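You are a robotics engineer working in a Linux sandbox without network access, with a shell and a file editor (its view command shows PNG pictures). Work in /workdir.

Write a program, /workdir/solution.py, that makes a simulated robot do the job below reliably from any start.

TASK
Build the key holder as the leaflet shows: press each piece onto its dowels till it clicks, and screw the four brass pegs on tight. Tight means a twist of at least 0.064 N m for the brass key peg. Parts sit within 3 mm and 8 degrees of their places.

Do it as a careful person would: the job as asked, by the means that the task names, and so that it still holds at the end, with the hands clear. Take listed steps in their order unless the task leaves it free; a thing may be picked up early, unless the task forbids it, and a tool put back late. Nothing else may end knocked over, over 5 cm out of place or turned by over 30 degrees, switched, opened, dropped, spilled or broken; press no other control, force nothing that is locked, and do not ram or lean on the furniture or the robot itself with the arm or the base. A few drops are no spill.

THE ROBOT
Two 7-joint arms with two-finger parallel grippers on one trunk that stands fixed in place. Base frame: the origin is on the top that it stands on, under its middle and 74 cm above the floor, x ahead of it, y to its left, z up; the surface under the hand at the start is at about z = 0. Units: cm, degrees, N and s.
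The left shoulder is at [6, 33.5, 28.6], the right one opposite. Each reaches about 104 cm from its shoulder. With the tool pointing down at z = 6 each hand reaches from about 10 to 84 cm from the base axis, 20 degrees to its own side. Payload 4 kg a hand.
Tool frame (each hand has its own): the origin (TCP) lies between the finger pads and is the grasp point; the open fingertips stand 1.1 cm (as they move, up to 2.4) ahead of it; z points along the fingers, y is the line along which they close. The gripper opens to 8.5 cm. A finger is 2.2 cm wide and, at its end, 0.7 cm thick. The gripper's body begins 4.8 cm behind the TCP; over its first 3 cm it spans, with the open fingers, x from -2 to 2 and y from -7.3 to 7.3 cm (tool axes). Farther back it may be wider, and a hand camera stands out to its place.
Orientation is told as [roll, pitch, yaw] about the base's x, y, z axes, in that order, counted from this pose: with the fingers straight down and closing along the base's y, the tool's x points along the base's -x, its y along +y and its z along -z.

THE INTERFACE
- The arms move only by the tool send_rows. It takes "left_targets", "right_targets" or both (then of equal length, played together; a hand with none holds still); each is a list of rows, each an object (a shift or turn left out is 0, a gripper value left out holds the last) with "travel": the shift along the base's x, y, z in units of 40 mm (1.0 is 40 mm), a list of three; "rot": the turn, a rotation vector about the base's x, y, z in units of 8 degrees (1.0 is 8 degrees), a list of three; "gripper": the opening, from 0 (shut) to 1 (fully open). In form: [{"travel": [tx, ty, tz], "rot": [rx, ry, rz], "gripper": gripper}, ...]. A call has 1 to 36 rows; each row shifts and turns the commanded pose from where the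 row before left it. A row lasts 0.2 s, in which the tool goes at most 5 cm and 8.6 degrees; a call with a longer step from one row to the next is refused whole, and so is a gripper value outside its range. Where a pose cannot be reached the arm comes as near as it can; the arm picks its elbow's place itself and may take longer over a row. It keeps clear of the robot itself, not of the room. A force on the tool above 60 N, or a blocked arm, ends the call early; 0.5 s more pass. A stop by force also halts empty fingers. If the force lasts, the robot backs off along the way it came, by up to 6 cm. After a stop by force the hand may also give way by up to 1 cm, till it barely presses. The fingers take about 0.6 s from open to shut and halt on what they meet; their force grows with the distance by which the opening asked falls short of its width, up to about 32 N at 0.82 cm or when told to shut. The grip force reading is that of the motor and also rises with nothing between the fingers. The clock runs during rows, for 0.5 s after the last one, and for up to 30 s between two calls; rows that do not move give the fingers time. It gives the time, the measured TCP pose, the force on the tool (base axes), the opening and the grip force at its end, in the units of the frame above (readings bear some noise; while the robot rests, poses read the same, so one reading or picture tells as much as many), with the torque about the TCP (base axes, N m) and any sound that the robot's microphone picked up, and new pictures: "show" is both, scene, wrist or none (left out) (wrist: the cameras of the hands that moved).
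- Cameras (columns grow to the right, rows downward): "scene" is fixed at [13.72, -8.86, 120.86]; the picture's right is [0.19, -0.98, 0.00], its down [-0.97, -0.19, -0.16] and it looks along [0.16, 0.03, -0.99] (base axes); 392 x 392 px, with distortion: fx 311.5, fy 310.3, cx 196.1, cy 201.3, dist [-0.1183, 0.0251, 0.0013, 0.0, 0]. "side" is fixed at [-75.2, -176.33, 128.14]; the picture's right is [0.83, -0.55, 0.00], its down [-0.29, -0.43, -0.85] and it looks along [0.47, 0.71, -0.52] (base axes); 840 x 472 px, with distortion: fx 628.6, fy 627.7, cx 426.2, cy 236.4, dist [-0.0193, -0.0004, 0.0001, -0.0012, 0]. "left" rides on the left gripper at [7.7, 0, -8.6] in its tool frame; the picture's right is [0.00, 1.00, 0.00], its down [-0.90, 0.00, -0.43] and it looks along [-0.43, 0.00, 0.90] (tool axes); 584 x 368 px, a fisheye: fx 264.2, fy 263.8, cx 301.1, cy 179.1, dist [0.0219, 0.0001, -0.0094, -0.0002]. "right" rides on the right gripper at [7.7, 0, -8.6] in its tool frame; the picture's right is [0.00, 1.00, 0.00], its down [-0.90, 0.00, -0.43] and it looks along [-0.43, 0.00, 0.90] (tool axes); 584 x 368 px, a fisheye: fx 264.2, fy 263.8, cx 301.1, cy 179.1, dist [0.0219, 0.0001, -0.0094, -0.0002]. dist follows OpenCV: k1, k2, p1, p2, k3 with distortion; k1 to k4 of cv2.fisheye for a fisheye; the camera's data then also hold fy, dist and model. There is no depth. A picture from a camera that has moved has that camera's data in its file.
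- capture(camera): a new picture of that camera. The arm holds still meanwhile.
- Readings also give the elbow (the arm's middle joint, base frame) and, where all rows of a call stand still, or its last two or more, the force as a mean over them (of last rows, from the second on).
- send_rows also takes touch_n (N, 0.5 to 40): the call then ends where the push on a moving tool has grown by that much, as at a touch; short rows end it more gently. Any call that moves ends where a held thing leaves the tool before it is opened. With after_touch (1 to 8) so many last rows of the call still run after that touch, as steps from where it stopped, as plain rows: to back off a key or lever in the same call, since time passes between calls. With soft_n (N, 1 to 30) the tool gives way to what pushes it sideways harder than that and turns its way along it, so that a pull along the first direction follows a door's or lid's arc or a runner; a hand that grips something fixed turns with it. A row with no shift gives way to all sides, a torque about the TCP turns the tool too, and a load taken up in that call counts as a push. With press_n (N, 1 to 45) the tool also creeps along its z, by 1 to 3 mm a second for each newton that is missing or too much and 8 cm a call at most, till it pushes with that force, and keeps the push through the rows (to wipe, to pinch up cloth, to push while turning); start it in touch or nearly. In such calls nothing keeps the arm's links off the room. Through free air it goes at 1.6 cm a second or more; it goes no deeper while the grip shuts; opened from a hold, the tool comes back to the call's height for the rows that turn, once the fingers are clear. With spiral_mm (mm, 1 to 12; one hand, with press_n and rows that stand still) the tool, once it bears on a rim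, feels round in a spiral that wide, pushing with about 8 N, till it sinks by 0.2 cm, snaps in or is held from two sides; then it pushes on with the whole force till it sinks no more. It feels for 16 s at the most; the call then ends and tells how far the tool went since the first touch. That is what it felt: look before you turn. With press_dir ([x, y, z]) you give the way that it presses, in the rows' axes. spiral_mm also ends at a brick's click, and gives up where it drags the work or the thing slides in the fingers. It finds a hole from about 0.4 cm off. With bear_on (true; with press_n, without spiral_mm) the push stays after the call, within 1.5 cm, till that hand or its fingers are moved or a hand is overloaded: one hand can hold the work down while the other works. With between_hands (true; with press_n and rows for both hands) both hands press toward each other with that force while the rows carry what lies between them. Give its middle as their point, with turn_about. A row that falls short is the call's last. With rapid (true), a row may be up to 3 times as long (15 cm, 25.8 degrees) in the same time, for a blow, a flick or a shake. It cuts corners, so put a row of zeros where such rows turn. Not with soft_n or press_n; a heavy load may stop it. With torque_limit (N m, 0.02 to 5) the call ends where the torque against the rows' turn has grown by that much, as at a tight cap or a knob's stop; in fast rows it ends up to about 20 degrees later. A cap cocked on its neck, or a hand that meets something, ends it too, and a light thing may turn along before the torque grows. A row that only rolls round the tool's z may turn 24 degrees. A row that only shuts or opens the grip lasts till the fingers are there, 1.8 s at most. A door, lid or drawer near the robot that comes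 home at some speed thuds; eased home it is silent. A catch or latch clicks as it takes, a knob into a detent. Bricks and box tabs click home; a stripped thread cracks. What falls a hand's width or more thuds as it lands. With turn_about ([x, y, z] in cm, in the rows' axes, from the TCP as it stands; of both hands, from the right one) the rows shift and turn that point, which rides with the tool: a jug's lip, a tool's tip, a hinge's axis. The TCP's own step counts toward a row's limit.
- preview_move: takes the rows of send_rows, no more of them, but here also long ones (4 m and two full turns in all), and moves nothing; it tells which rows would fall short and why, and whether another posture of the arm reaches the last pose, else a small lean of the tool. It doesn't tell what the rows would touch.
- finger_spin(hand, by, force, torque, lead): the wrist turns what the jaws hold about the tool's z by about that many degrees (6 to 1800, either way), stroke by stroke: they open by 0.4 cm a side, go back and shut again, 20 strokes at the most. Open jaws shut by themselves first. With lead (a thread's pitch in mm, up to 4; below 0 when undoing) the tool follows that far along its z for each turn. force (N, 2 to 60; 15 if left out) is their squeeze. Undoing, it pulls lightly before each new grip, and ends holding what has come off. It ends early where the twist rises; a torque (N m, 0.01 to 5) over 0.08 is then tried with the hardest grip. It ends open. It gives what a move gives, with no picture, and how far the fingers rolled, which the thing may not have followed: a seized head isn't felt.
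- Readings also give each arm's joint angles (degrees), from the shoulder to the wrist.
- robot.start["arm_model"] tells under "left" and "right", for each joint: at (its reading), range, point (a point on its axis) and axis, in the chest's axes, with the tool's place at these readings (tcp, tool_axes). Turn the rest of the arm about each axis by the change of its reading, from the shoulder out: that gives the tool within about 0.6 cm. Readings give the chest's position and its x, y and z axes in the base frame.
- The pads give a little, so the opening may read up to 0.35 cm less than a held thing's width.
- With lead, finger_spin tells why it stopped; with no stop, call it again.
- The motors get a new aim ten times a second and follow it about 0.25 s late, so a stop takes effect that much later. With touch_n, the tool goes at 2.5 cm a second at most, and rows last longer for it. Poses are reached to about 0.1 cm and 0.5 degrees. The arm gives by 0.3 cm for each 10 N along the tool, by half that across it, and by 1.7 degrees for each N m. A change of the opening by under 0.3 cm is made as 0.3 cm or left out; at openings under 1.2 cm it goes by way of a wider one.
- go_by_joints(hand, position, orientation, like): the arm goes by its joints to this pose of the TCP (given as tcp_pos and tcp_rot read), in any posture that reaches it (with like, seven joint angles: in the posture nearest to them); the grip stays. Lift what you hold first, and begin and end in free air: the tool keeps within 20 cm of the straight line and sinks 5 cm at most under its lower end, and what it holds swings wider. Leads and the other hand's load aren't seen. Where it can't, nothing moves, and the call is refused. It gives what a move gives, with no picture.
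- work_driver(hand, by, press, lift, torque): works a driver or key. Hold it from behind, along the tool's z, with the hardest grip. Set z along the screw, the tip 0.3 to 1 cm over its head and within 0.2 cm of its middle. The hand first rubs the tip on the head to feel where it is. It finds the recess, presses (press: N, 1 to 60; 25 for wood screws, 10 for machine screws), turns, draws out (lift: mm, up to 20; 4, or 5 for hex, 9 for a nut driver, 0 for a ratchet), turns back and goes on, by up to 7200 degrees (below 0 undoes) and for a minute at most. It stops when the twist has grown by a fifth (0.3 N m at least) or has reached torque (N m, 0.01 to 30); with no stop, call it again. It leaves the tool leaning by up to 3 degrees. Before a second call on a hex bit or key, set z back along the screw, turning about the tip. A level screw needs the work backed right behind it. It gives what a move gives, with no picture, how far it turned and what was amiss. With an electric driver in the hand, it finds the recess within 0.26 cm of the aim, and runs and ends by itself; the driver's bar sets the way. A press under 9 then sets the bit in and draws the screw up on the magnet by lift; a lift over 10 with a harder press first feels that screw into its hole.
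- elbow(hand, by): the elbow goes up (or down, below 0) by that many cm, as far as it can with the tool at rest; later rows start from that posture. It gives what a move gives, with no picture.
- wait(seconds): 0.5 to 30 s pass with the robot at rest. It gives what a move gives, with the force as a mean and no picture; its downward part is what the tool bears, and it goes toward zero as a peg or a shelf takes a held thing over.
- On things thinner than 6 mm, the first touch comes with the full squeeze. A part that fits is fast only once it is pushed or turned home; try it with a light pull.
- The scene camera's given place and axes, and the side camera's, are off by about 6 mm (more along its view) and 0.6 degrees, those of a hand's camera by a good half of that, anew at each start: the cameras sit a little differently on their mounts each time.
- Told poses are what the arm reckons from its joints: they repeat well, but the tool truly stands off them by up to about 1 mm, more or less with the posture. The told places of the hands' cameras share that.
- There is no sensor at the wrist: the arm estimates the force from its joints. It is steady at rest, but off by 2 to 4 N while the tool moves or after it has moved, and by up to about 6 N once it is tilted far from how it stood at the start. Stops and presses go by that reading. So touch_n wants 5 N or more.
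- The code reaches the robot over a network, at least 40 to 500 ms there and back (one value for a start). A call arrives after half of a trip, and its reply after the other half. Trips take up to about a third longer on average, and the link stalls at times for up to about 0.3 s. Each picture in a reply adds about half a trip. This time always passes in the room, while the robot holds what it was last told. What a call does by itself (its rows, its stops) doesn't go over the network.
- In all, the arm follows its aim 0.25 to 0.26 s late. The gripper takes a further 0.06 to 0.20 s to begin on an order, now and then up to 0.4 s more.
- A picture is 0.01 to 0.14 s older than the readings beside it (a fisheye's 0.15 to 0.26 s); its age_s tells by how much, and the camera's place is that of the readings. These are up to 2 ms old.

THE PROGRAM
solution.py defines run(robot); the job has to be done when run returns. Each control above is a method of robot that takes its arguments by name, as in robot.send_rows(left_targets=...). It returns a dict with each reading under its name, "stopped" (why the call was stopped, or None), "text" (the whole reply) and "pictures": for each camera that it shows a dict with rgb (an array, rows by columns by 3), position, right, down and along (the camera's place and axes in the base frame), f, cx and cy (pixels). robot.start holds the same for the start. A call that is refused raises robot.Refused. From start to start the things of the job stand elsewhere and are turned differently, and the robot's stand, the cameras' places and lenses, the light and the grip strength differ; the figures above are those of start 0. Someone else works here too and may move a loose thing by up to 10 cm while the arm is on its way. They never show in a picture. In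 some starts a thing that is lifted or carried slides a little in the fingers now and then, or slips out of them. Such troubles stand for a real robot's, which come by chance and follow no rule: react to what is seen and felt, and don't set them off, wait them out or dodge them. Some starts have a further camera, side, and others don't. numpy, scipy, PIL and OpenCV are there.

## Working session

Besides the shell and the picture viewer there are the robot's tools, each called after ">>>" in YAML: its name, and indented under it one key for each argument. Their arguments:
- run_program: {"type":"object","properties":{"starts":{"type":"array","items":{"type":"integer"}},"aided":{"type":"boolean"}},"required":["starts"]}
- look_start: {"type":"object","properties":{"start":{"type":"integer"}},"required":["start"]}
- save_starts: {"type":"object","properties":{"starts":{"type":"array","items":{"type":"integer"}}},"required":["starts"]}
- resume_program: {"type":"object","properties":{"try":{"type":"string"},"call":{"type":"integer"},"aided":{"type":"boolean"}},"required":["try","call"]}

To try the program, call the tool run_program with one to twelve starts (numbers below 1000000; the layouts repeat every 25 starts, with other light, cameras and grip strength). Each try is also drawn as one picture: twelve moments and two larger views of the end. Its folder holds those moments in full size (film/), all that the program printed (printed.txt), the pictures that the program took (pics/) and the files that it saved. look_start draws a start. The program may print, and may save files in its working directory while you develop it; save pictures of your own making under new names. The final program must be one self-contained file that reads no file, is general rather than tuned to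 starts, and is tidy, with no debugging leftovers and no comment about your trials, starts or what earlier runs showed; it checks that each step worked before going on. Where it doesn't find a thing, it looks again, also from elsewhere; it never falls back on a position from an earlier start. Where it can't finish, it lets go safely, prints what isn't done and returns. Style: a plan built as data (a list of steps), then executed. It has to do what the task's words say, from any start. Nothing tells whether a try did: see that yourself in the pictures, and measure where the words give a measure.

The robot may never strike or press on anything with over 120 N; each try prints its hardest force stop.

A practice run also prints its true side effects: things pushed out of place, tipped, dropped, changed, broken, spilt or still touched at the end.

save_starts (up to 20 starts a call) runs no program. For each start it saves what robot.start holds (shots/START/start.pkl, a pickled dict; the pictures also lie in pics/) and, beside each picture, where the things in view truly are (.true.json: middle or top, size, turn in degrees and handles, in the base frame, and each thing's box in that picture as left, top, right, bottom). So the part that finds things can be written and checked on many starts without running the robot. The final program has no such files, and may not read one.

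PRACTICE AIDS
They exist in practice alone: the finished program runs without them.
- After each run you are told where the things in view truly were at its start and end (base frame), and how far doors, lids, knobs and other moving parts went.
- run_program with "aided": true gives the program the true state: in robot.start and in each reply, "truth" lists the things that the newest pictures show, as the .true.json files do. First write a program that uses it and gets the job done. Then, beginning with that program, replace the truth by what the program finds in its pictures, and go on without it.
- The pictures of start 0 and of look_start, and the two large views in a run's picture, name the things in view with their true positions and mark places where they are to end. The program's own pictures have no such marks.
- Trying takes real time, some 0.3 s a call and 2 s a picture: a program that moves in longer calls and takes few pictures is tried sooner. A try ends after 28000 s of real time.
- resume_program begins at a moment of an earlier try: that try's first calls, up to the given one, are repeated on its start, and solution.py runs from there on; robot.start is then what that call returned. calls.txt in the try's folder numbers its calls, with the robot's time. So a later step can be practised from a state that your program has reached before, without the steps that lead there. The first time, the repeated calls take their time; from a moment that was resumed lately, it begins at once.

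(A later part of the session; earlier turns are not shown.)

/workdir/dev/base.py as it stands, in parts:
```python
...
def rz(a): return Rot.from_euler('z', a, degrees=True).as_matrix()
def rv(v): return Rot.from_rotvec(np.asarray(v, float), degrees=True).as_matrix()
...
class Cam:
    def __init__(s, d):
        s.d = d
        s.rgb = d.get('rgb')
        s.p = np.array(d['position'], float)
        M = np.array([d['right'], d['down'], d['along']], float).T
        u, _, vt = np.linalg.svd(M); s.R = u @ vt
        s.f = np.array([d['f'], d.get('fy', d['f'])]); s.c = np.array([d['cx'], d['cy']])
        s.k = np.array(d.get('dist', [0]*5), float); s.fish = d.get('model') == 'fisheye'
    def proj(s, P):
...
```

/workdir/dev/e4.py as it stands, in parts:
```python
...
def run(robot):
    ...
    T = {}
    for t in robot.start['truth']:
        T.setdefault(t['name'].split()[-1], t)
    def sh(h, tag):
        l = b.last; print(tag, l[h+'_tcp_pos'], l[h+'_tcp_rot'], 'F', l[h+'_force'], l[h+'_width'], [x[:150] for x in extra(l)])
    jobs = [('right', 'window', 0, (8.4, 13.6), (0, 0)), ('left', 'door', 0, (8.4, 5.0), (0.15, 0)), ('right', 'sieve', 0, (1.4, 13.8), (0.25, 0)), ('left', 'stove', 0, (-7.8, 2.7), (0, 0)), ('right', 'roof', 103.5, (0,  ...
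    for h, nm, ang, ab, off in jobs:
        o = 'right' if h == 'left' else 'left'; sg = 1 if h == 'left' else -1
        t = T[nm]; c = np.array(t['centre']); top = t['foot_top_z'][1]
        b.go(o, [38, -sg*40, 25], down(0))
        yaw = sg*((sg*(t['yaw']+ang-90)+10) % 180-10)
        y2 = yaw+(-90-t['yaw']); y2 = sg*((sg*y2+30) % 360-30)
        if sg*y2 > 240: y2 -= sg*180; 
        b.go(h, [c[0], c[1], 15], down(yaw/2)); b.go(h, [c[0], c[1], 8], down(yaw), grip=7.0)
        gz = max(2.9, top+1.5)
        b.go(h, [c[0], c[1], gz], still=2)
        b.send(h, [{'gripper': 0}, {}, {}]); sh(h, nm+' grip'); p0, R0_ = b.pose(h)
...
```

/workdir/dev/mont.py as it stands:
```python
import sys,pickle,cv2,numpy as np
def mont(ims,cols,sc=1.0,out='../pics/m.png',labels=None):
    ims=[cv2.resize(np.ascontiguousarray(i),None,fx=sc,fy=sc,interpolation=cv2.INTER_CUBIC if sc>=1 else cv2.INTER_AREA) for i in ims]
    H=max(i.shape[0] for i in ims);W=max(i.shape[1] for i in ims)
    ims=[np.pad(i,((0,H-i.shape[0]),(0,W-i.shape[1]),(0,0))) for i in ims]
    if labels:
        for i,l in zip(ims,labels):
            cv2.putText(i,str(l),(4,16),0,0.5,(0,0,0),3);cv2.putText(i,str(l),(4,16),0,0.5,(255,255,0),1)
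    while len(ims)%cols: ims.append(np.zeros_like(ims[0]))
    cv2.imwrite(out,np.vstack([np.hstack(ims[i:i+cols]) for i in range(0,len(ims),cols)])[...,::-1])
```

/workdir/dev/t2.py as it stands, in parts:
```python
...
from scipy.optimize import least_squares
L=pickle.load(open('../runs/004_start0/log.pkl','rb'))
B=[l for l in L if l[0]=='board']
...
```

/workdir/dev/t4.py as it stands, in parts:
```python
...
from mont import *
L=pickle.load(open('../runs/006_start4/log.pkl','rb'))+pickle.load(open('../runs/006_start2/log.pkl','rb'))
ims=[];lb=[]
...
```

View /workdir/runs/007_start0/film.png

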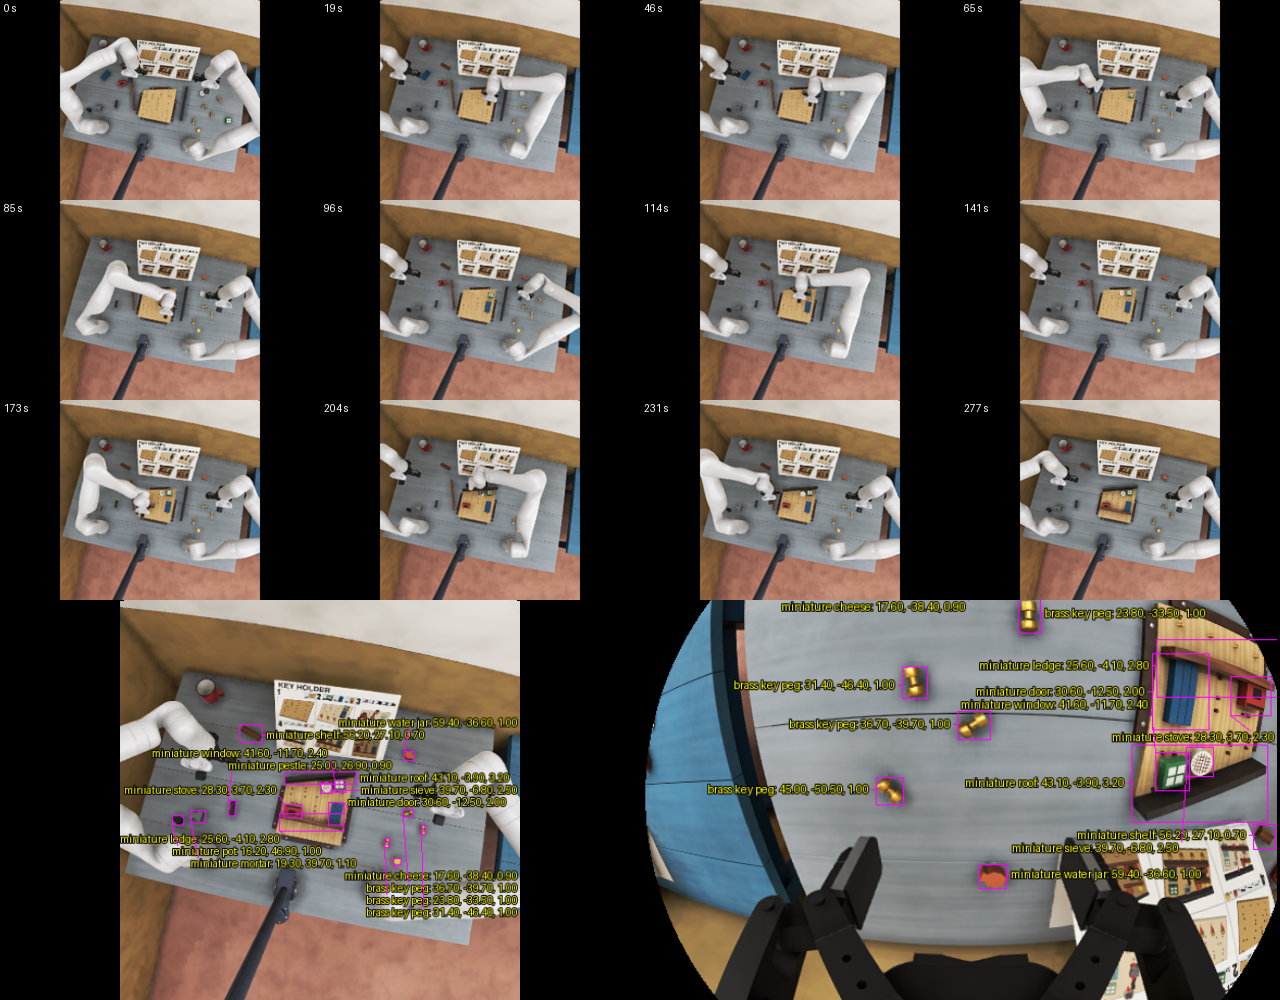

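```bash
cd /workdir/dev; grep -v ^STOP ../runs/007*/printed.txt | cut -c1-180 | sed -n 31,40p; python3 -c "
from base import *
from mont import *
L=pickle.load(open('../runs/007_start0/log.pkl','rb'))
mont([l[1]['rgb'][60:340,150:450] for l in L[::2]],3,1.5,labels=[l[0] for l in L[::2]])
"
```

```text
stove grip [42.26, 26.12, 3.76] [0.0, -0.2, 18.9] F [0.3, -0.5, 2.1] 6.01 []
over [28.235  3.77   4.9  ] [28.29, 3.77, 6.06] [0.2, 0.0, 0.2] F [1.3, -0.6, -1.4] 6.01 []
touch [28.31, 3.78, 5.78] [0.2, 0.0, 0.2] F [-0.6, 1.1, 2.4] 6.01 ["stopped in row 6 (left hand): the force on the tool changed by as much as was asked; the commanded pose now lies
press 8 [28.31, 3.78, 5.77] [0.1, 0.0, 0.2] F [-1.1, 2.0, 7.2] 6.01 []
press 14 [28.32, 3.78, 5.76] [-0.2, 0.0, 0.2] F [-2.1, 3.8, 15.1] 6.01 []
press 20 [28.36, 3.76, 5.69] [-0.1, -0.1, 0.3] F [-0.5, 5.0, 19.4] 6.01 []
press 28 [28.21, 3.78, 4.36] [0.1, -0.1, 0.1] F [-1.2, 3.7, 23.5] 6.01 ['heard: snap']
press 40 [28.37, 3.77, 3.09] [0.0, -0.2, 0.2] F [-0.6, 5.1, 40.2] 6.01 []
spiral [28.42, 3.76, 3.14] [0.0, -0.8, 0.4] F [-0.3, 0.8, 1.0] 6.01 ['the left tool went since the first touch: [0.07, -0.01, 0.02]', 'stopped in row 8 (left hand): it sank and bea
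{'stopped': 'stopped in row 8 (left hand): it sank and bears again, or is held from two sides; the commanded pose is now the measured one', 'time': 172.9, 'the left tool went since
```

View /workdir/pics/m.png

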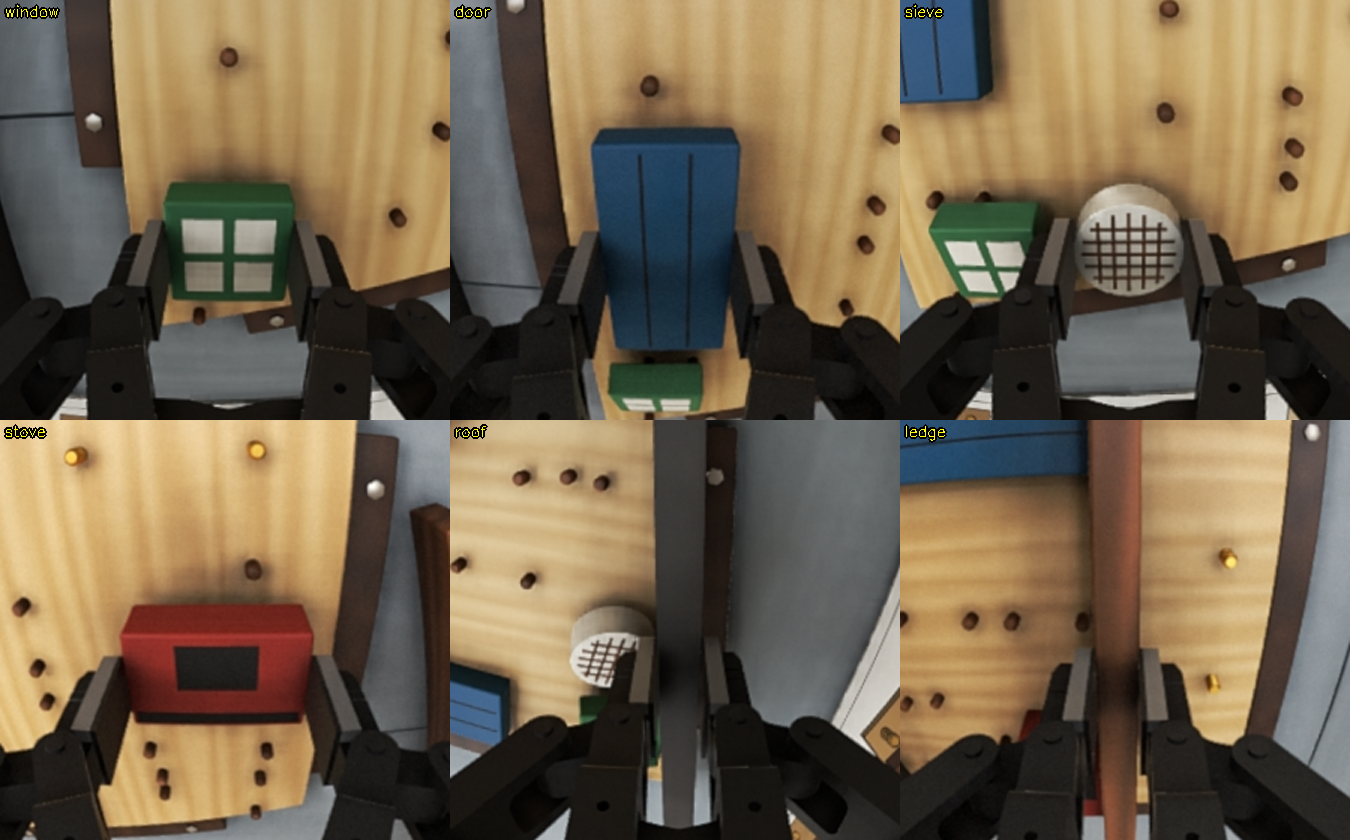

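```bash
cd /workdir/dev; cat > t5.py <<'E'
from base import *
from mont import *
def fix(c):
    c.p=c.p+c.R@np.array([-0.028,0.089,-0.735]); c.R=c.R@rv([0.054,-0.277,-0.143]); return c
def patch(c,ctr,yaw,z,half,ppc,grid=1):
    s=np.arange(-half,half,1/ppc)+0.5/ppc
    A,B=np.meshgrid(s,-s); P=np.stack([A,B,0*A],-1)@rz(yaw).T+[ctr[0],ctr[1],z]
    uv=c.proj(P).astype(np.float32); im=cv2.remap(c.rgb,uv[...,0],uv[...,1],cv2.INTER_CUBIC)
    n=int(half/grid)
    for k in range(-n,n+1):
        for j in range(-n,n+1): cv2.circle(im,(int(half*ppc+ppc*k*grid),int(half*ppc+ppc*j*grid)),1,(0,255,0),-1)
    return im
if __name__=='__main__':
  L=pickle.load(open('../runs/004_start0/log.pkl','rb'))
  B=[l for l in L if l[0]=='board']; P=[l for l in L if l[0]=='part']
  M=pickle.load(open('../runs/006_start4/log.pkl','rb'))+pickle.load(open('../runs/006_start2/log.pkl','rb'))
  ims=[]
  ims.append(patch(fix(Cam(P[2][1])),(31.4,-46.4),-170,1.0,2.2,100,0.5))
  ims.append(patch(fix(Cam(P[4][1])),(36.7,-39.7),125,1.0,2.2,100,0.5))
  for nm,half in (('window',2.75),('sieve',2.2),('stove',3.667),('door',5.5)):
    l=[l for l in M if l[0]==nm][1];t=l[2]['thing']
    ims.append(patch(Cam(l[1]),t['centre'],t['yaw'],t['foot_top_z'][1],half,220/half))
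  c=fix(Cam(B[5][1]))
  ims.append(patch(c,(21.6,-1.05),-90,1.6,1.1,200,0.5))
  ims.append(patch(c,(27.1,-4.25),-90,1.6,1.1,200,0.5))
  top=np.vstack([np.hstack(ims[:4]),np.hstack(ims[4:])])
  bd=patch(fix(Cam(B[0][1])),(25.6+7,-4.05),-90,1.2,16,27.5,1)
  cv2.imwrite('../pics/m.png',top[...,::-1]);cv2.imwrite('../pics/m2.png',bd[...,::-1])
E
python3 t5.py
```

```text
(no output)
```

View /workdir/pics/m.png

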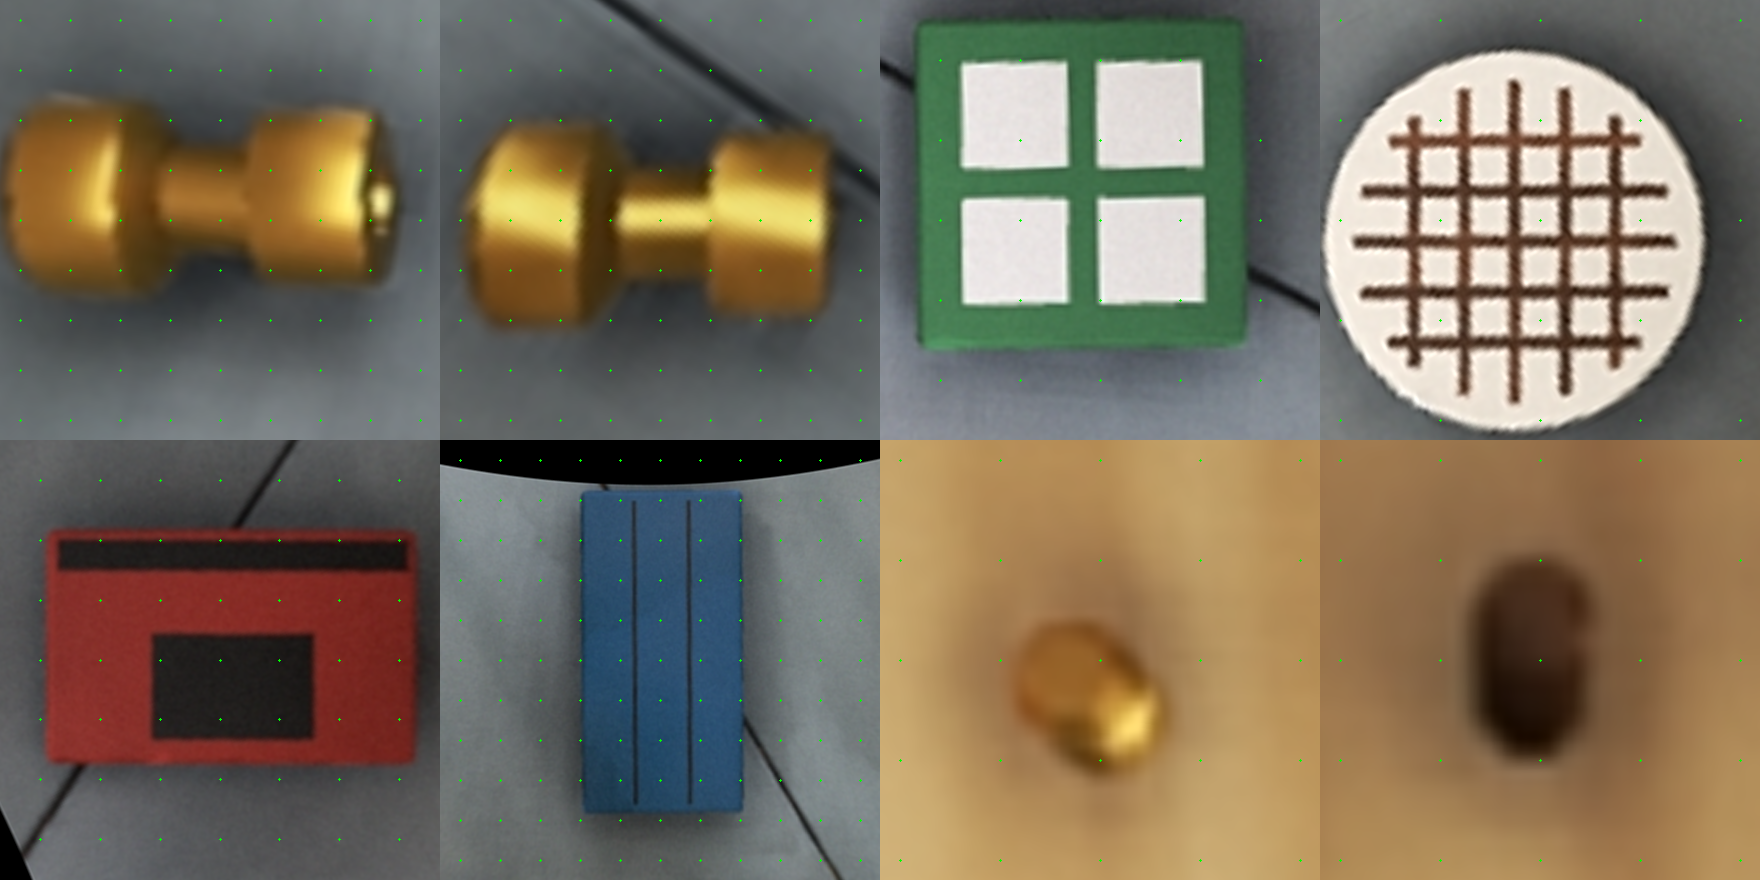

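View /workdir/pics/m2.png

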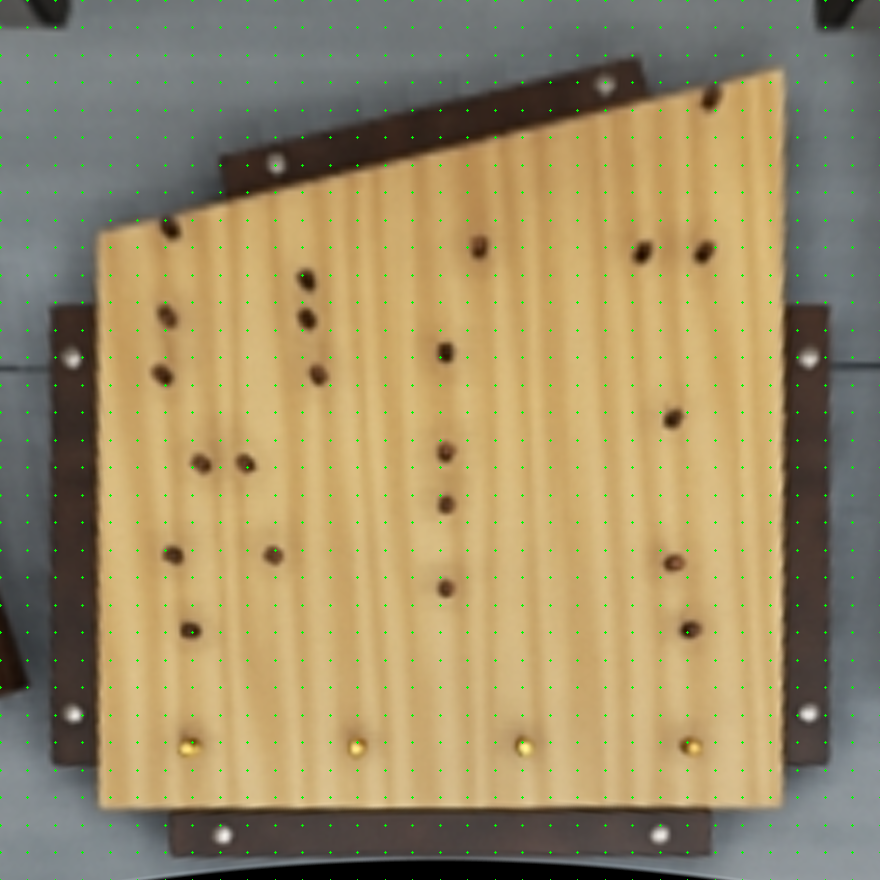

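```bash
mkdir -p /workdir/src; cd /workdir/src; cat > a_geom.py <<'E'
"""Builds the key holder: pieces are pressed onto their dowels, pegs screwed onto their studs.

Lengths are in cm and angles in degrees. Poses are 4 x 4 matrices in the base frame.
"""
import math
from dataclasses import dataclass, field

import cv2
import numpy as np
from scipy.spatial.transform import Rotation


# ---------------------------------------------------------------------------------------------
# Poses
# ---------------------------------------------------------------------------------------------

def shift(x=0.0, y=0.0, z=0.0):
    pose = np.eye(4)
    pose[:3, 3] = x, y, z
    return pose


def turn(x=0.0, y=0.0, z=0.0):
    """The turn with this rotation vector."""
    pose = np.eye(4)
    pose[:3, :3] = Rotation.from_rotvec([x, y, z], degrees=True).as_matrix()
    return pose


def inverse(pose):
    return np.linalg.inv(pose)


def apply(pose, points):
    return np.asarray(points, float) @ pose[:3, :3].T + pose[:3, 3]


def rotvec(pose):
    return Rotation.from_matrix(pose[:3, :3]).as_rotvec(degrees=True)


def heading(vector):
    return math.degrees(math.atan2(vector[1], vector[0]))


def angle_between(u, v):
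    return math.degrees(math.atan2(np.linalg.norm(np.cross(u, v)), np.dot(u, v)))


def wrap(angle, period=360.0):
    return (angle + period / 2) % period - period / 2


def unit(vectors):
    return vectors / np.maximum(np.linalg.norm(vectors, axis=-1, keepdims=True), 1e-9)


def nudged(pose, step, axes=np.eye(3)):
    """The pose shifted by step[:3] and turned about its own origin by step[3:], in these axes."""
    out = turn(*(axes @ step[3:])) @ pose
    out[:3, 3] = pose[:3, 3] + axes @ step[:3]
    return out


def difference(pose, other):
    """The step for nudged() that leads from other to pose."""
    return np.r_[pose[:3, 3] - other[:3, 3], rotvec(pose @ inverse(other))]


def distance(pose, other):
    """How far apart two poses are on the table."""
    return float(np.linalg.norm(pose[:2, 3] - other[:2, 3]))


UP = np.array([0.0, 0.0, 1.0])
DOWN = turn(y=180)


# ---------------------------------------------------------------------------------------------
# Shapes
# ---------------------------------------------------------------------------------------------

def rectangle(width, length, x=0.0, y=0.0):
    return np.array([(1, -1), (1, 1), (-1, 1), (-1, -1)]) * (width / 2, length / 2) + (x, y)


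def circle(radius, x=0.0, y=0.0, corners=24):
    angles = np.arange(corners) * 2 * math.pi / corners
    return radius * np.c_[np.cos(angles), np.sin(angles)] + (x, y)


def mirrored(*half):
    """A closed outline from the corners of its right half, given from the bottom up."""
    return np.array([*half, *[(-x, y) for x, y in reversed(half)]], float)


class Solid:
    """An outline, scaled by a profile of (scale, z), with marks painted on its top.

    It keeps points along its edges, each with the normals of the two faces that meet there.
    """
    CELL = 0.05

    def __init__(self, outline, profile, marks=(), spacing=0.25):
        self.outline = np.array(outline, float)
        self.scales, self.levels = np.array(profile, float).T
        self.top = self.levels[-1]
        rings = np.array([np.c_[self.outline * s, np.full(len(outline), z)] for s, z in profile])
        self.corners = rings.reshape(-1, 3)
        self.size = np.ptp(self.corners, axis=0)
        following = np.roll(rings, -1, axis=1)
        walls = unit(np.cross(following[:-1] - rings[:-1], rings[1:] - rings[:-1]))
        caps = np.tile(UP, (1, len(outline), 1))
        faces = np.concatenate([-caps, walls, caps])
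        edges = []
        for i, j in np.ndindex(*rings.shape[:2]):
            edges.append((rings[i, j], following[i, j], faces[i, j], faces[i + 1, j]))
            if i + 1 < len(rings):
                edges.append((rings[i, j], rings[i + 1, j], walls[i, j - 1], walls[i, j]))
        for mark in marks:
            mark = np.c_[mark, np.full(len(mark), self.top)]
            edges += [(a, b, UP, UP) for a, b in zip(mark, np.roll(mark, -1, axis=0))][:1 if len(mark) == 2 else None]
        rows = []
        for a, b, first, second in edges:
            length = np.linalg.norm(b - a)
            count = max(1, round(length / spacing))
            rows += [np.r_[a + (b - a) * (k + 0.5) / count, (b - a) / length, first, second, length / count]
                     for k in range(count)]
        self.edges = np.array(rows)
        self.origin = self.outline.min(axis=0) - 2 * self.CELL
        cells = (self.outline - self.origin) / self.CELL
        self.mask = np.zeros(np.ceil(cells.max(axis=0))[::-1].astype(int) + 3, np.uint8)
        cv2.fillPoly(self.mask, [np.round(cells).astype(np.int32)], 1)

    def contains(self, points):
        scale = np.interp(points[..., 2], self.levels, self.scales)
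        cells = np.round((points[..., :2] / scale[..., None] - self.origin) / self.CELL).astype(int)
        cells = np.clip(cells, 0, np.array(self.mask.shape[::-1]) - 1)
        within = (points[..., 2] > self.levels[0]) & (points[..., 2] < self.top)
        return within & (self.mask[cells[..., 1], cells[..., 0]] > 0)


def slab(outline, height, marks=(), spacing=0.25):
    """A flat piece cut to this outline, with its origin at half height."""
    return Solid(outline, [(1, -height / 2), (1, height / 2)], marks, spacing)


def bar(length, height):
    return slab(rectangle(length, 1.4), height, spacing=0.4)


BOARD_TOP = 1.2
DOWEL_HEIGHT = 0.8
BOARD = Solid([(12.5, -6.4), (12.5, 20.6), (-12.5, 14.6), (-12.5, -6.4)], [(1, 0), (1, BOARD_TOP)], spacing=1.0)
DOWEL = Solid(circle(1, corners=12), [(0.3, 0), (0.3, 0.7), (0.22, DOWEL_HEIGHT)], spacing=0.3)
STUD = Solid(circle(1, corners=12), [(0.27, 0), (0.27, 0.8)], spacing=0.3)
E
cat > b_kit.py <<'E'


# ---------------------------------------------------------------------------------------------
# The kit, as the leaflet shows it. Board frame: x to the right, y toward the roof.
# ---------------------------------------------------------------------------------------------

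@dataclass(eq=False)
class Kind:
    name: str
    solid: Solid
    holes: list
    period: float                   # it looks the same after a turn of so many degrees
    colours: list = None

    @property
    def height(self):
        return self.solid.size[2]


def pair(x, y):
    return [(-x, -y), (x, y)]


WINDOW = Kind("window", slab(rectangle(4.2, 4.2), 1.6, [rectangle(1.35, 1.35, *c) for c in rectangle(1.72, 1.72)]), pair(1.1, 0), 90)
DOOR = Kind("door", slab(rectangle(4.2, 8.4), 1.6), pair(0, 2.6), 180)
SIEVE = Kind("sieve", slab(circle(1.9, corners=36), 1.6), [(0, 0)], 90)
PESTLE = Kind("pestle", slab(mirrored((0.5, -2.9), (0.8, -2.5), (0.8, -1.2), (0.5, -0.5), (0.5, 0.5), (0.8, 1.2), (0.8, 2.5), (0.5, 2.9)), 1.8), pair(0, 1.8), 180)
POT = Kind("pot", slab(mirrored((1.1, -1.3), (1.8, -0.6), (1.9, 0.2), (1.4, 1.3)), 2.0), pair(0.8, 0), 360)
MORTAR = Kind("mortar", slab(mirrored((1.7, -2.2), (1.7, -1.5), (1.0, -0.7), (1.83, 0.6), (1.9, 2.2)), 2.2), pair(0, 1.5), 360)
STOVE = Kind("stove", slab(rectangle(6.0, 3.8), 2.2, [rectangle(2.65, 1.75, 0, -0.65), rectangle(5.7, 0.5, 0, 1.5)]), pair(1.8, 0), 360)
ROOF = Kind("roof", bar(26.6, 4.0), pair(10, 0), 180)
LEDGE = Kind("ledge", bar(24.0, 3.2), pair(9, 0), 180)
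SHELF = Kind("shelf", bar(8.8, 2.6), pair(2.8, 0), 180)
JAR = Kind("water jar", slab(mirrored((0.85, -1.9), (1.5, -0.8), (1.5, 0.4), (0.7, 1.2), (0.9, 1.9)), 2.0), pair(0, 0.7), 360)
CHEESE = Kind("cheese", slab(circle(1.3), 1.8), [(0, 0)], 0)
PEG = Kind("brass peg", Solid(circle(1), [(0.9, -1.7), (0.9, -0.55), (0.5, -0.5), (0.5, 0.4), (1.0, 0.7), (1.0, 1.35), (0.6, 1.7)]), [(0, 0)], 0)


@dataclass(eq=False)
class Step:
    page: int
    kind: Kind
    place: tuple                    # x, y and turn on the board

    @property
    def seat(self):
        x, y, angle = self.place
        return shift(x, y, BOARD_TOP + self.kind.height / 2) @ turn(z=angle)

    @property
    def pins(self):
        pin = STUD if self.kind is PEG else DOWEL
        return [(pin, self.seat @ shift(x, y, -self.kind.height / 2)) for x, y in self.kind.holes]


PLAN = [
    Step(2, WINDOW, (8.4, 13.6, 0)),
    Step(2, DOOR, (8.4, 5.0, 0)),
    Step(2, PEG, (-9, -4.2, 0)),
    Step(2, PEG, (-3, -4.2, 0)),
    Step(2, PEG, (3, -4.2, 0)),
    Step(2, PEG, (9, -4.2, 0)),
    Step(3, SIEVE, (1.4, 13.8, 0)),
    Step(3, PESTLE, (0.2, 8.2, 0)),
    Step(3, POT, (-7.8, 6.0, 0)),
    Step(3, MORTAR, (0.2, 3.0, 0)),
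    Step(3, STOVE, (-7.8, 2.7, 0)),
    Step(4, ROOF, (0, 16.8, 13.5)),
    Step(4, LEDGE, (0, 0, 0)),
    Step(4, SHELF, (-7.2, 9.2, 0)),
    Step(4, JAR, (-4.8, 11.9, 0)),
    Step(4, CHEESE, (-9.8, 11.3, 0)),
]
E
cat > c_view.py <<'E'


# ---------------------------------------------------------------------------------------------
# Pictures, and fitting shapes to them
# ---------------------------------------------------------------------------------------------

def fingertip(width):
    """How far the fingertips stand ahead of the TCP at this opening."""
    return math.sqrt(5.72 ** 2 - (width / 2 - 0.5) ** 2) - 3.27


def box(xs, ys, zs):
    return np.array([(x, y, z) for x in xs for y in ys for z in zs], float)


def finger_boxes(width):
    """The pads, the links behind them and the gripper's body, in the tool frame."""
    half, tip = width / 2, fingertip(width)
    boxes = [box((-2, 2), (-7.3, 7.3), (-7.8, -4.8))]
    for side in (-1, 1):
        boxes.append(box((-1.1, 1.1), (side * half, side * (half + 0.8)), (tip - 3.8, tip)))
        boxes.append(box((-1.0, 1.0), (side * half, side * (half + 1.5)), (tip - 4.5, tip - 1.5)))
        boxes.append(np.r_[box((-1.9, 1.9), (side * (half + 0.1), side * (half + 3.3)), (tip - 3.9,)),
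                           box((-1.9, 1.9), (side * 0.5, side * 7.3), (-7.0,))])
    return boxes


def sample(image, pixels):
    flat = pixels.reshape(len(pixels), -1, 2).astype(np.float32)
    values = cv2.remap(image, flat[..., 0], flat[..., 1], cv2.INTER_LINEAR, borderMode=cv2.BORDER_REPLICATE)
    return values.reshape(pixels.shape[:-1] + image.shape[2:])


class View:
    """A picture of a hand's fisheye camera; mount is the correction of the camera's told pose."""
    DIRECTIONS = 12

    def __init__(self, picture, tool, width, mount):
        left, _, right = np.linalg.svd(np.array([picture[k] for k in ("right", "down", "along")], float).T)
        self.told = shift(*picture["position"])
        self.told[:3, :3] = left @ right
        self.pose = self.told @ mount
        self.tool = tool
        self.focal = np.array([picture["f"], picture["fy"]])
        self.centre = np.array([picture["cx"], picture["cy"]])
        self.lens = np.r_[np.array(picture["dist"], float)[3::-1], 1.0]
        self.image = cv2.GaussianBlur(np.asarray(picture["rgb"], np.float32), (0, 0), 0.6)
        rows, columns = np.indices(self.image.shape[:2])
        self.pixels = np.dstack([columns, rows]).astype(np.float32)
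        self.in_lens = (np.linalg.norm((self.pixels - self.centre) / self.focal, axis=2) < 1.05).astype(np.uint8)
        self.in_lens[:3] = self.in_lens[-3:] = self.in_lens[:, :3] = self.in_lens[:, -3:] = 0
        self.free = self.in_lens.copy()
        for corners in finger_boxes(width):
            self.cover(apply(tool, corners), 3)
        self._edges = None

    @property
    def eye(self):
        return self.pose[:3, 3]

    def project(self, points):
        local = (points - self.eye) @ self.pose[:3, :3]
        radius = np.hypot(local[..., 0], local[..., 1]) + 1e-9
        angle = np.minimum(np.arctan2(radius, local[..., 2]), 1.5)
        return local[..., :2] * (angle * np.polyval(self.lens, angle ** 2) / radius)[..., None] * self.focal + self.centre

    def on_level(self, pixels, z):
        """Where the rays of these pixels meet the level z."""
        flat = (pixels - self.centre) / self.focal
        bent = np.linalg.norm(flat, axis=-1, keepdims=True) + 1e-9
        angle = bent
        for _ in range(4):
            angle = bent / np.polyval(self.lens, angle ** 2)
        rays = np.concatenate([flat * np.sin(angle) / bent, np.cos(angle)], axis=-1) @ self.pose[:3, :3].T
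        return self.eye + rays * (z - self.eye[2]) / np.minimum(rays[..., 2:], -0.05)

    def scale(self, point):
        """Pixels to the cm at this point."""
        return self.focal[0] / np.linalg.norm(point - self.eye)

    def outline(self, corners, margin=0):
        """The mask of the convex body with these corners."""
        mask = np.zeros_like(self.in_lens)
        between = np.linspace(0, 1, 9)[:, None, None, None]
        corners = corners[::max(1, len(corners) // 32) | 1]
        points = (corners[:, None] * between + corners[None] * (1 - between)).reshape(-1, 3)
        hull = cv2.convexHull(np.round(self.project(points)).astype(np.int32))
        cv2.fillConvexPoly(mask, hull, 1)
        if margin:
            cv2.polylines(mask, [hull], True, 1, 2 * margin)
        return mask

    def cover(self, corners, margin):
        self.free[self.outline(corners, margin) > 0] = 0

    def shows(self, pixels, mask=None):
        cells = np.clip(np.round(pixels).astype(int), 0, np.array(self.free.shape[::-1]) - 1)
        return (self.free if mask is None else mask)[cells[..., 1], cells[..., 0]] > 0

    @property
    def edges(self):
        """For each direction, how clearly an edge with that normal runs through each pixel."""
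        if self._edges is None:
            logs = np.log(self.image + 25)
            gx, gy = (cv2.Sobel(logs, cv2.CV_32F, *d, scale=1 / 8) for d in ((1, 0), (0, 1)))
            xx, xy, yy = (cv2.GaussianBlur((a * b).mean(axis=2), (0, 0), 0.8) for a, b in ((gx, gx), (gx, gy), (gy, gy)))
            strength = np.sqrt(np.hypot(xx - yy, 2 * xy))
            strength = strength / (strength + 0.035)
            normal = 0.5 * np.arctan2(2 * xy, xx - yy)
            self._edges = np.array([strength * np.cos(normal - k * math.pi / self.DIRECTIONS) ** 8
                                    for k in range(self.DIRECTIONS)], np.float32)
        return self._edges


def visible_edges(view, bodies, blockers=(), depth=True):
    """Points, directions and lengths of the edges that the camera sees of (solid, pose) bodies."""
    found = []
    for solid, pose in bodies:
        edges = solid.edges
        sight = unit(apply(inverse(pose), view.eye) - edges[:, :3])
        first, second = (sight * edges[:, 6:9]).sum(axis=1), (sight * edges[:, 9:12]).sum(axis=1)
        bend = (edges[:, 6:9] * edges[:, 9:12]).sum(axis=1)
        wide = np.minimum(first, second) * view.scale(pose[:3, 3]) > 2.5
        keep = (first * second < 0) | (wide & ((bend < 0.75) | (bend > 0.9999)) & (solid not in (DOWEL, STUD)))
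        keep &= np.abs((sight * edges[:, 3:6]).sum(axis=1)) < 0.93
        edges, sight = edges[keep], sight[keep]
        if depth and solid not in (DOWEL, STUD, BOARD):
            start = edges[:, :3] + 0.08 * unit(edges[:, 6:9] + edges[:, 9:12])
            path = start[:, None] + sight[:, None] * np.arange(0.2, 3.5, 0.25)[:, None]
            edges = edges[~solid.contains(path).any(axis=1)]
        found.append(np.c_[apply(pose, edges[:, :3]), edges[:, 3:6] @ pose[:3, :3].T, edges[:, 12]])
    found = np.concatenate(found)
    sight = unit(view.eye - found[:, :3])
    for solid, pose in blockers:
        near = np.linalg.norm(found[:, :3] - pose[:3, 3], axis=1) < np.linalg.norm(solid.size) / 2 + 6
        path = found[near, None, :3] + sight[near, None] * np.arange(0.4, 7, 0.3)[:, None]
        near[near] = solid.contains(apply(inverse(pose), path)).any(axis=1)
        found, sight = found[~near], sight[~near]
    return found[:, :3], found[:, 3:6], found[:, 6]


def image_normals(view, points, directions):
    pixels = view.project(points)
    along = unit(view.project(points + 0.01 * directions) - pixels)
    return pixels, np.c_[-along[:, 1], along[:, 0]]


def best_shift(view, bodies, reach, mask=None, depth=False):
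    """The shift in pixels at which the edges of the bodies match the picture best, and how well."""
    points, directions, lengths = visible_edges(view, bodies, depth=depth)
    pixels, normals = image_normals(view, points, directions)
    shown = np.flatnonzero(view.shows(pixels, mask))
    if len(shown) < max(8, 0.3 * len(points)):
        return np.zeros(2), 0.0
    shown = shown[::max(1, len(shown) // 90)]
    bins = np.round(np.arctan2(normals[shown, 1], normals[shown, 0]) * View.DIRECTIONS / math.pi).astype(int)
    steps = np.arange(-reach, reach + 1)
    cells = np.round(pixels[shown]).astype(int)
    columns = np.clip(cells[:, 0, None] + steps, 0, view.free.shape[1] - 1)
    rows = np.clip(cells[:, 1, None] + steps, 0, view.free.shape[0] - 1)
    values = view.edges[bins[:, None, None] % View.DIRECTIONS, rows[:, :, None], columns[:, None, :]]
    scores = np.tensordot(lengths[shown] / lengths[shown].sum(), values, 1)
    row, column = np.unravel_index(scores.argmax(), scores.shape)
    return steps[[column, row]].astype(float), float(scores[row, column])


def shifted_in_picture(view, pose, pixels):
    """The pose moved on its level so that its origin moves by these pixels."""
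    origin = pose[:3, 3]
    return shift(*(view.on_level(view.project(origin) + pixels, origin[2]) - origin)) @ pose


@dataclass
class Fit:
    pose: np.ndarray
    support: float          # the share of the expected edges that the picture bears out
    seen: float             # the share of them that lies in the picture's free part
    spread: np.ndarray      # covariance of the step for nudged()


def refine(view, bodies, pose, slack, axes=np.eye(3), blockers=(), mask=None, windows=(2.5, 2.0, 1.5, 1.0, 1.0, 0.8)):
    """Moves a group of bodies, given in the frame pose, onto the picture's edges.

    slack says how far the pose may be off, as a step for nudged() in these axes.
    """
    slack = np.maximum(np.array(slack, float), 1e-4)
    start, total = pose, np.zeros(6)
    offsets = np.arange(-6, 6.1, 0.5)
    local = None
    for count, window in enumerate(windows):
        if count in (0, 2):
            points, directions, lengths = visible_edges(view, [(s, pose @ p) for s, p in bodies], blockers)
            shown = view.shows(view.project(points), mask)
            if shown.sum() < 8:
                return Fit(pose, 0.0, 0.0, np.diag(slack ** 2))
            seen = lengths[shown].sum() / lengths.sum()
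            local, axial, lengths = apply(inverse(pose), points[shown]), directions[shown] @ pose[:3, :3], lengths[shown]
        points = apply(pose, local)
        pixels, normals = image_normals(view, points, axial @ pose[:3, :3].T)
        along = np.c_[normals[:, 1], -normals[:, 0]]
        grid = (pixels[:, None, None] + normals[:, None, None] * offsets[:, None, None]
                + along[:, None, None] * np.array([-1.0, 0, 1.0])[:, None])
        colours = sample(view.image, grid).mean(axis=2)
        slope = np.sqrt(((colours[:, 2:] - colours[:, :-2]) ** 2).mean(axis=2))
        clarity = slope / (slope + 0.035 * (colours[:, 1:-1].mean(axis=2) + 25))
        peaks = (slope[:, 1:-1] >= slope[:, :-2]) & (slope[:, 1:-1] > slope[:, 2:])
        at = (peaks * clarity[:, 1:-1] ** 2 * np.exp(-0.5 * (offsets[2:-2] / window) ** 2)).argmax(axis=1) + 1
        index = np.arange(len(at))
        before, peak, after = (slope[index, at + k] for k in (-1, 0, 1))
        miss = offsets[at + 1] + np.clip(0.25 * (before - after) / np.minimum(before - 2 * peak + after, -1e-6), -0.3, 0.3)
        clear = clarity[index, at] * peaks[index, at - 1]
        pull = np.stack([((view.project(points + 0.01 * axis) - pixels) * normals).sum(axis=1) / 0.01
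                         for axis in axes.T], axis=1)
        jacobian = np.c_[pull, np.cross((points - pose[:3, 3]) @ axes, pull) * math.pi / 180]
        worth = clear ** 2 * np.minimum(1.0, lengths * view.scale(pose[:3, 3]) / 6) / 0.4 ** 2
        step = np.zeros(6)
        for _ in range(4):
            weights = worth / (1 + ((miss - jacobian @ step) / (0.6 * window)) ** 2) ** 2
            information = (jacobian.T * weights) @ jacobian + np.diag(slack ** -2)
            step = np.linalg.solve(information, (jacobian.T * weights) @ miss - total / slack ** 2)
        total += step
        pose = nudged(start, total, axes)
    agree = np.minimum(1.0, clear / 0.6) * np.exp(-0.5 * ((miss - jacobian @ step) / 0.9) ** 2)
    return Fit(pose, float(np.average(agree, weights=lengths)), float(seen), np.linalg.inv(information))
E
cat > /workdir/dev/lib.py <<'E'
import glob,pickle,json,time,sys,os
for _f in sorted(glob.glob('/workdir/src/[a-y]_*.py')):
    exec(compile(open(_f).read(),_f,'exec'))
from mont import mont
np.set_printoptions(precision=3,suppress=True,linewidth=170)
def toolpose(r,h):
    T=np.eye(4); T[:3,:3]=Rotation.from_euler('xyz',r[h+'_tcp_rot'],degrees=True).as_matrix(); T=T@DOWN; T[:3,3]=r[h+'_tcp_pos']; return T
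def oldview(l,mount=np.eye(4)):
    d,r=l[1],l[2]
    h=min(('left','right'),key=lambda h:np.linalg.norm(np.array(r[h+'_tcp_pos'])-d['position']))
    v=View(d,toolpose(r,h),r[h+'_width'],mount); v.hand=h; v.rgb=d['rgb']; return v
def overlay(v,bodies,sc=3,crop=None,blockers=(),col=(0,255,0),im=None,showmask=False):
    base=np.clip(v.image,0,255).astype(np.uint8) if im is None else None
    if im is None:
        if showmask:
            base=base.copy(); e=cv2.morphologyEx(v.free,cv2.MORPH_GRADIENT,np.ones((2,2)))>0; base[e]=(255,0,255)
        im=cv2.resize(base,None,fx=sc,fy=sc,interpolation=cv2.INTER_CUBIC)
    if bodies:
        P=visible_edges(v,bodies,blockers)[0]; uv=v.project(P)
        for (x,y),ok in zip(uv,v.shows(uv)):
            cv2.circle(im,(int(((x+.5)*sc-.5)*16),int(((y+.5)*sc-.5)*16)),14,col if ok else (255,0,0),-1,cv2.LINE_AA,4)
    if crop is not None:
        c=v.project(np.array(crop[0],float)); r=crop[1]
        im=cv2.getRectSubPix(im,(int(2*r*sc),int(2*r*sc)),(float(c[0]*sc),float(c[1]*sc)))
    return im
E
cd /workdir/dev; cat > t6.py <<'E'
from lib import *
L=pickle.load(open('../runs/005_start0/log.pkl','rb'))
mr=shift(-0.028,0.089,-0.735)@turn(0.054,-0.277,-0.143)
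ims=[]
for l in [l for l in L if l[0] in('w','shut')][1::2]:
    v=oldview(l,mr); ims.append(overlay(v,[],1,showmask=True)[170:])
l=[l for l in L if l[0]=='cal'][1]; v=oldview(l,mr)
B=shift(25.6,-4.05,0)@turn(z=-90)
bodies=[(BOARD,np.eye(4))]+[p for s in PLAN for p in s.pins]
t=time.time();f=refine(v,bodies,B,[1,1,1,1,1,1]);print(time.time()-t,difference(f.pose,B),f.support,f.seen,np.sqrt(np.diag(f.spread)))
a=overlay(v,[(s,f.pose@p) for s,p in bodies],3,showmask=True)
cv2.imwrite('../pics/m.png',np.vstack([np.hstack(ims),a])[...,::-1])
E
python3 t6.py
```

```text
0.019281864166259766 [ 0.033  0.005 -0.075  0.037  0.156  0.055] 0.9142915313839585 0.6883209285642993 [0.006 0.009 0.015 0.084 0.084 0.039]
```

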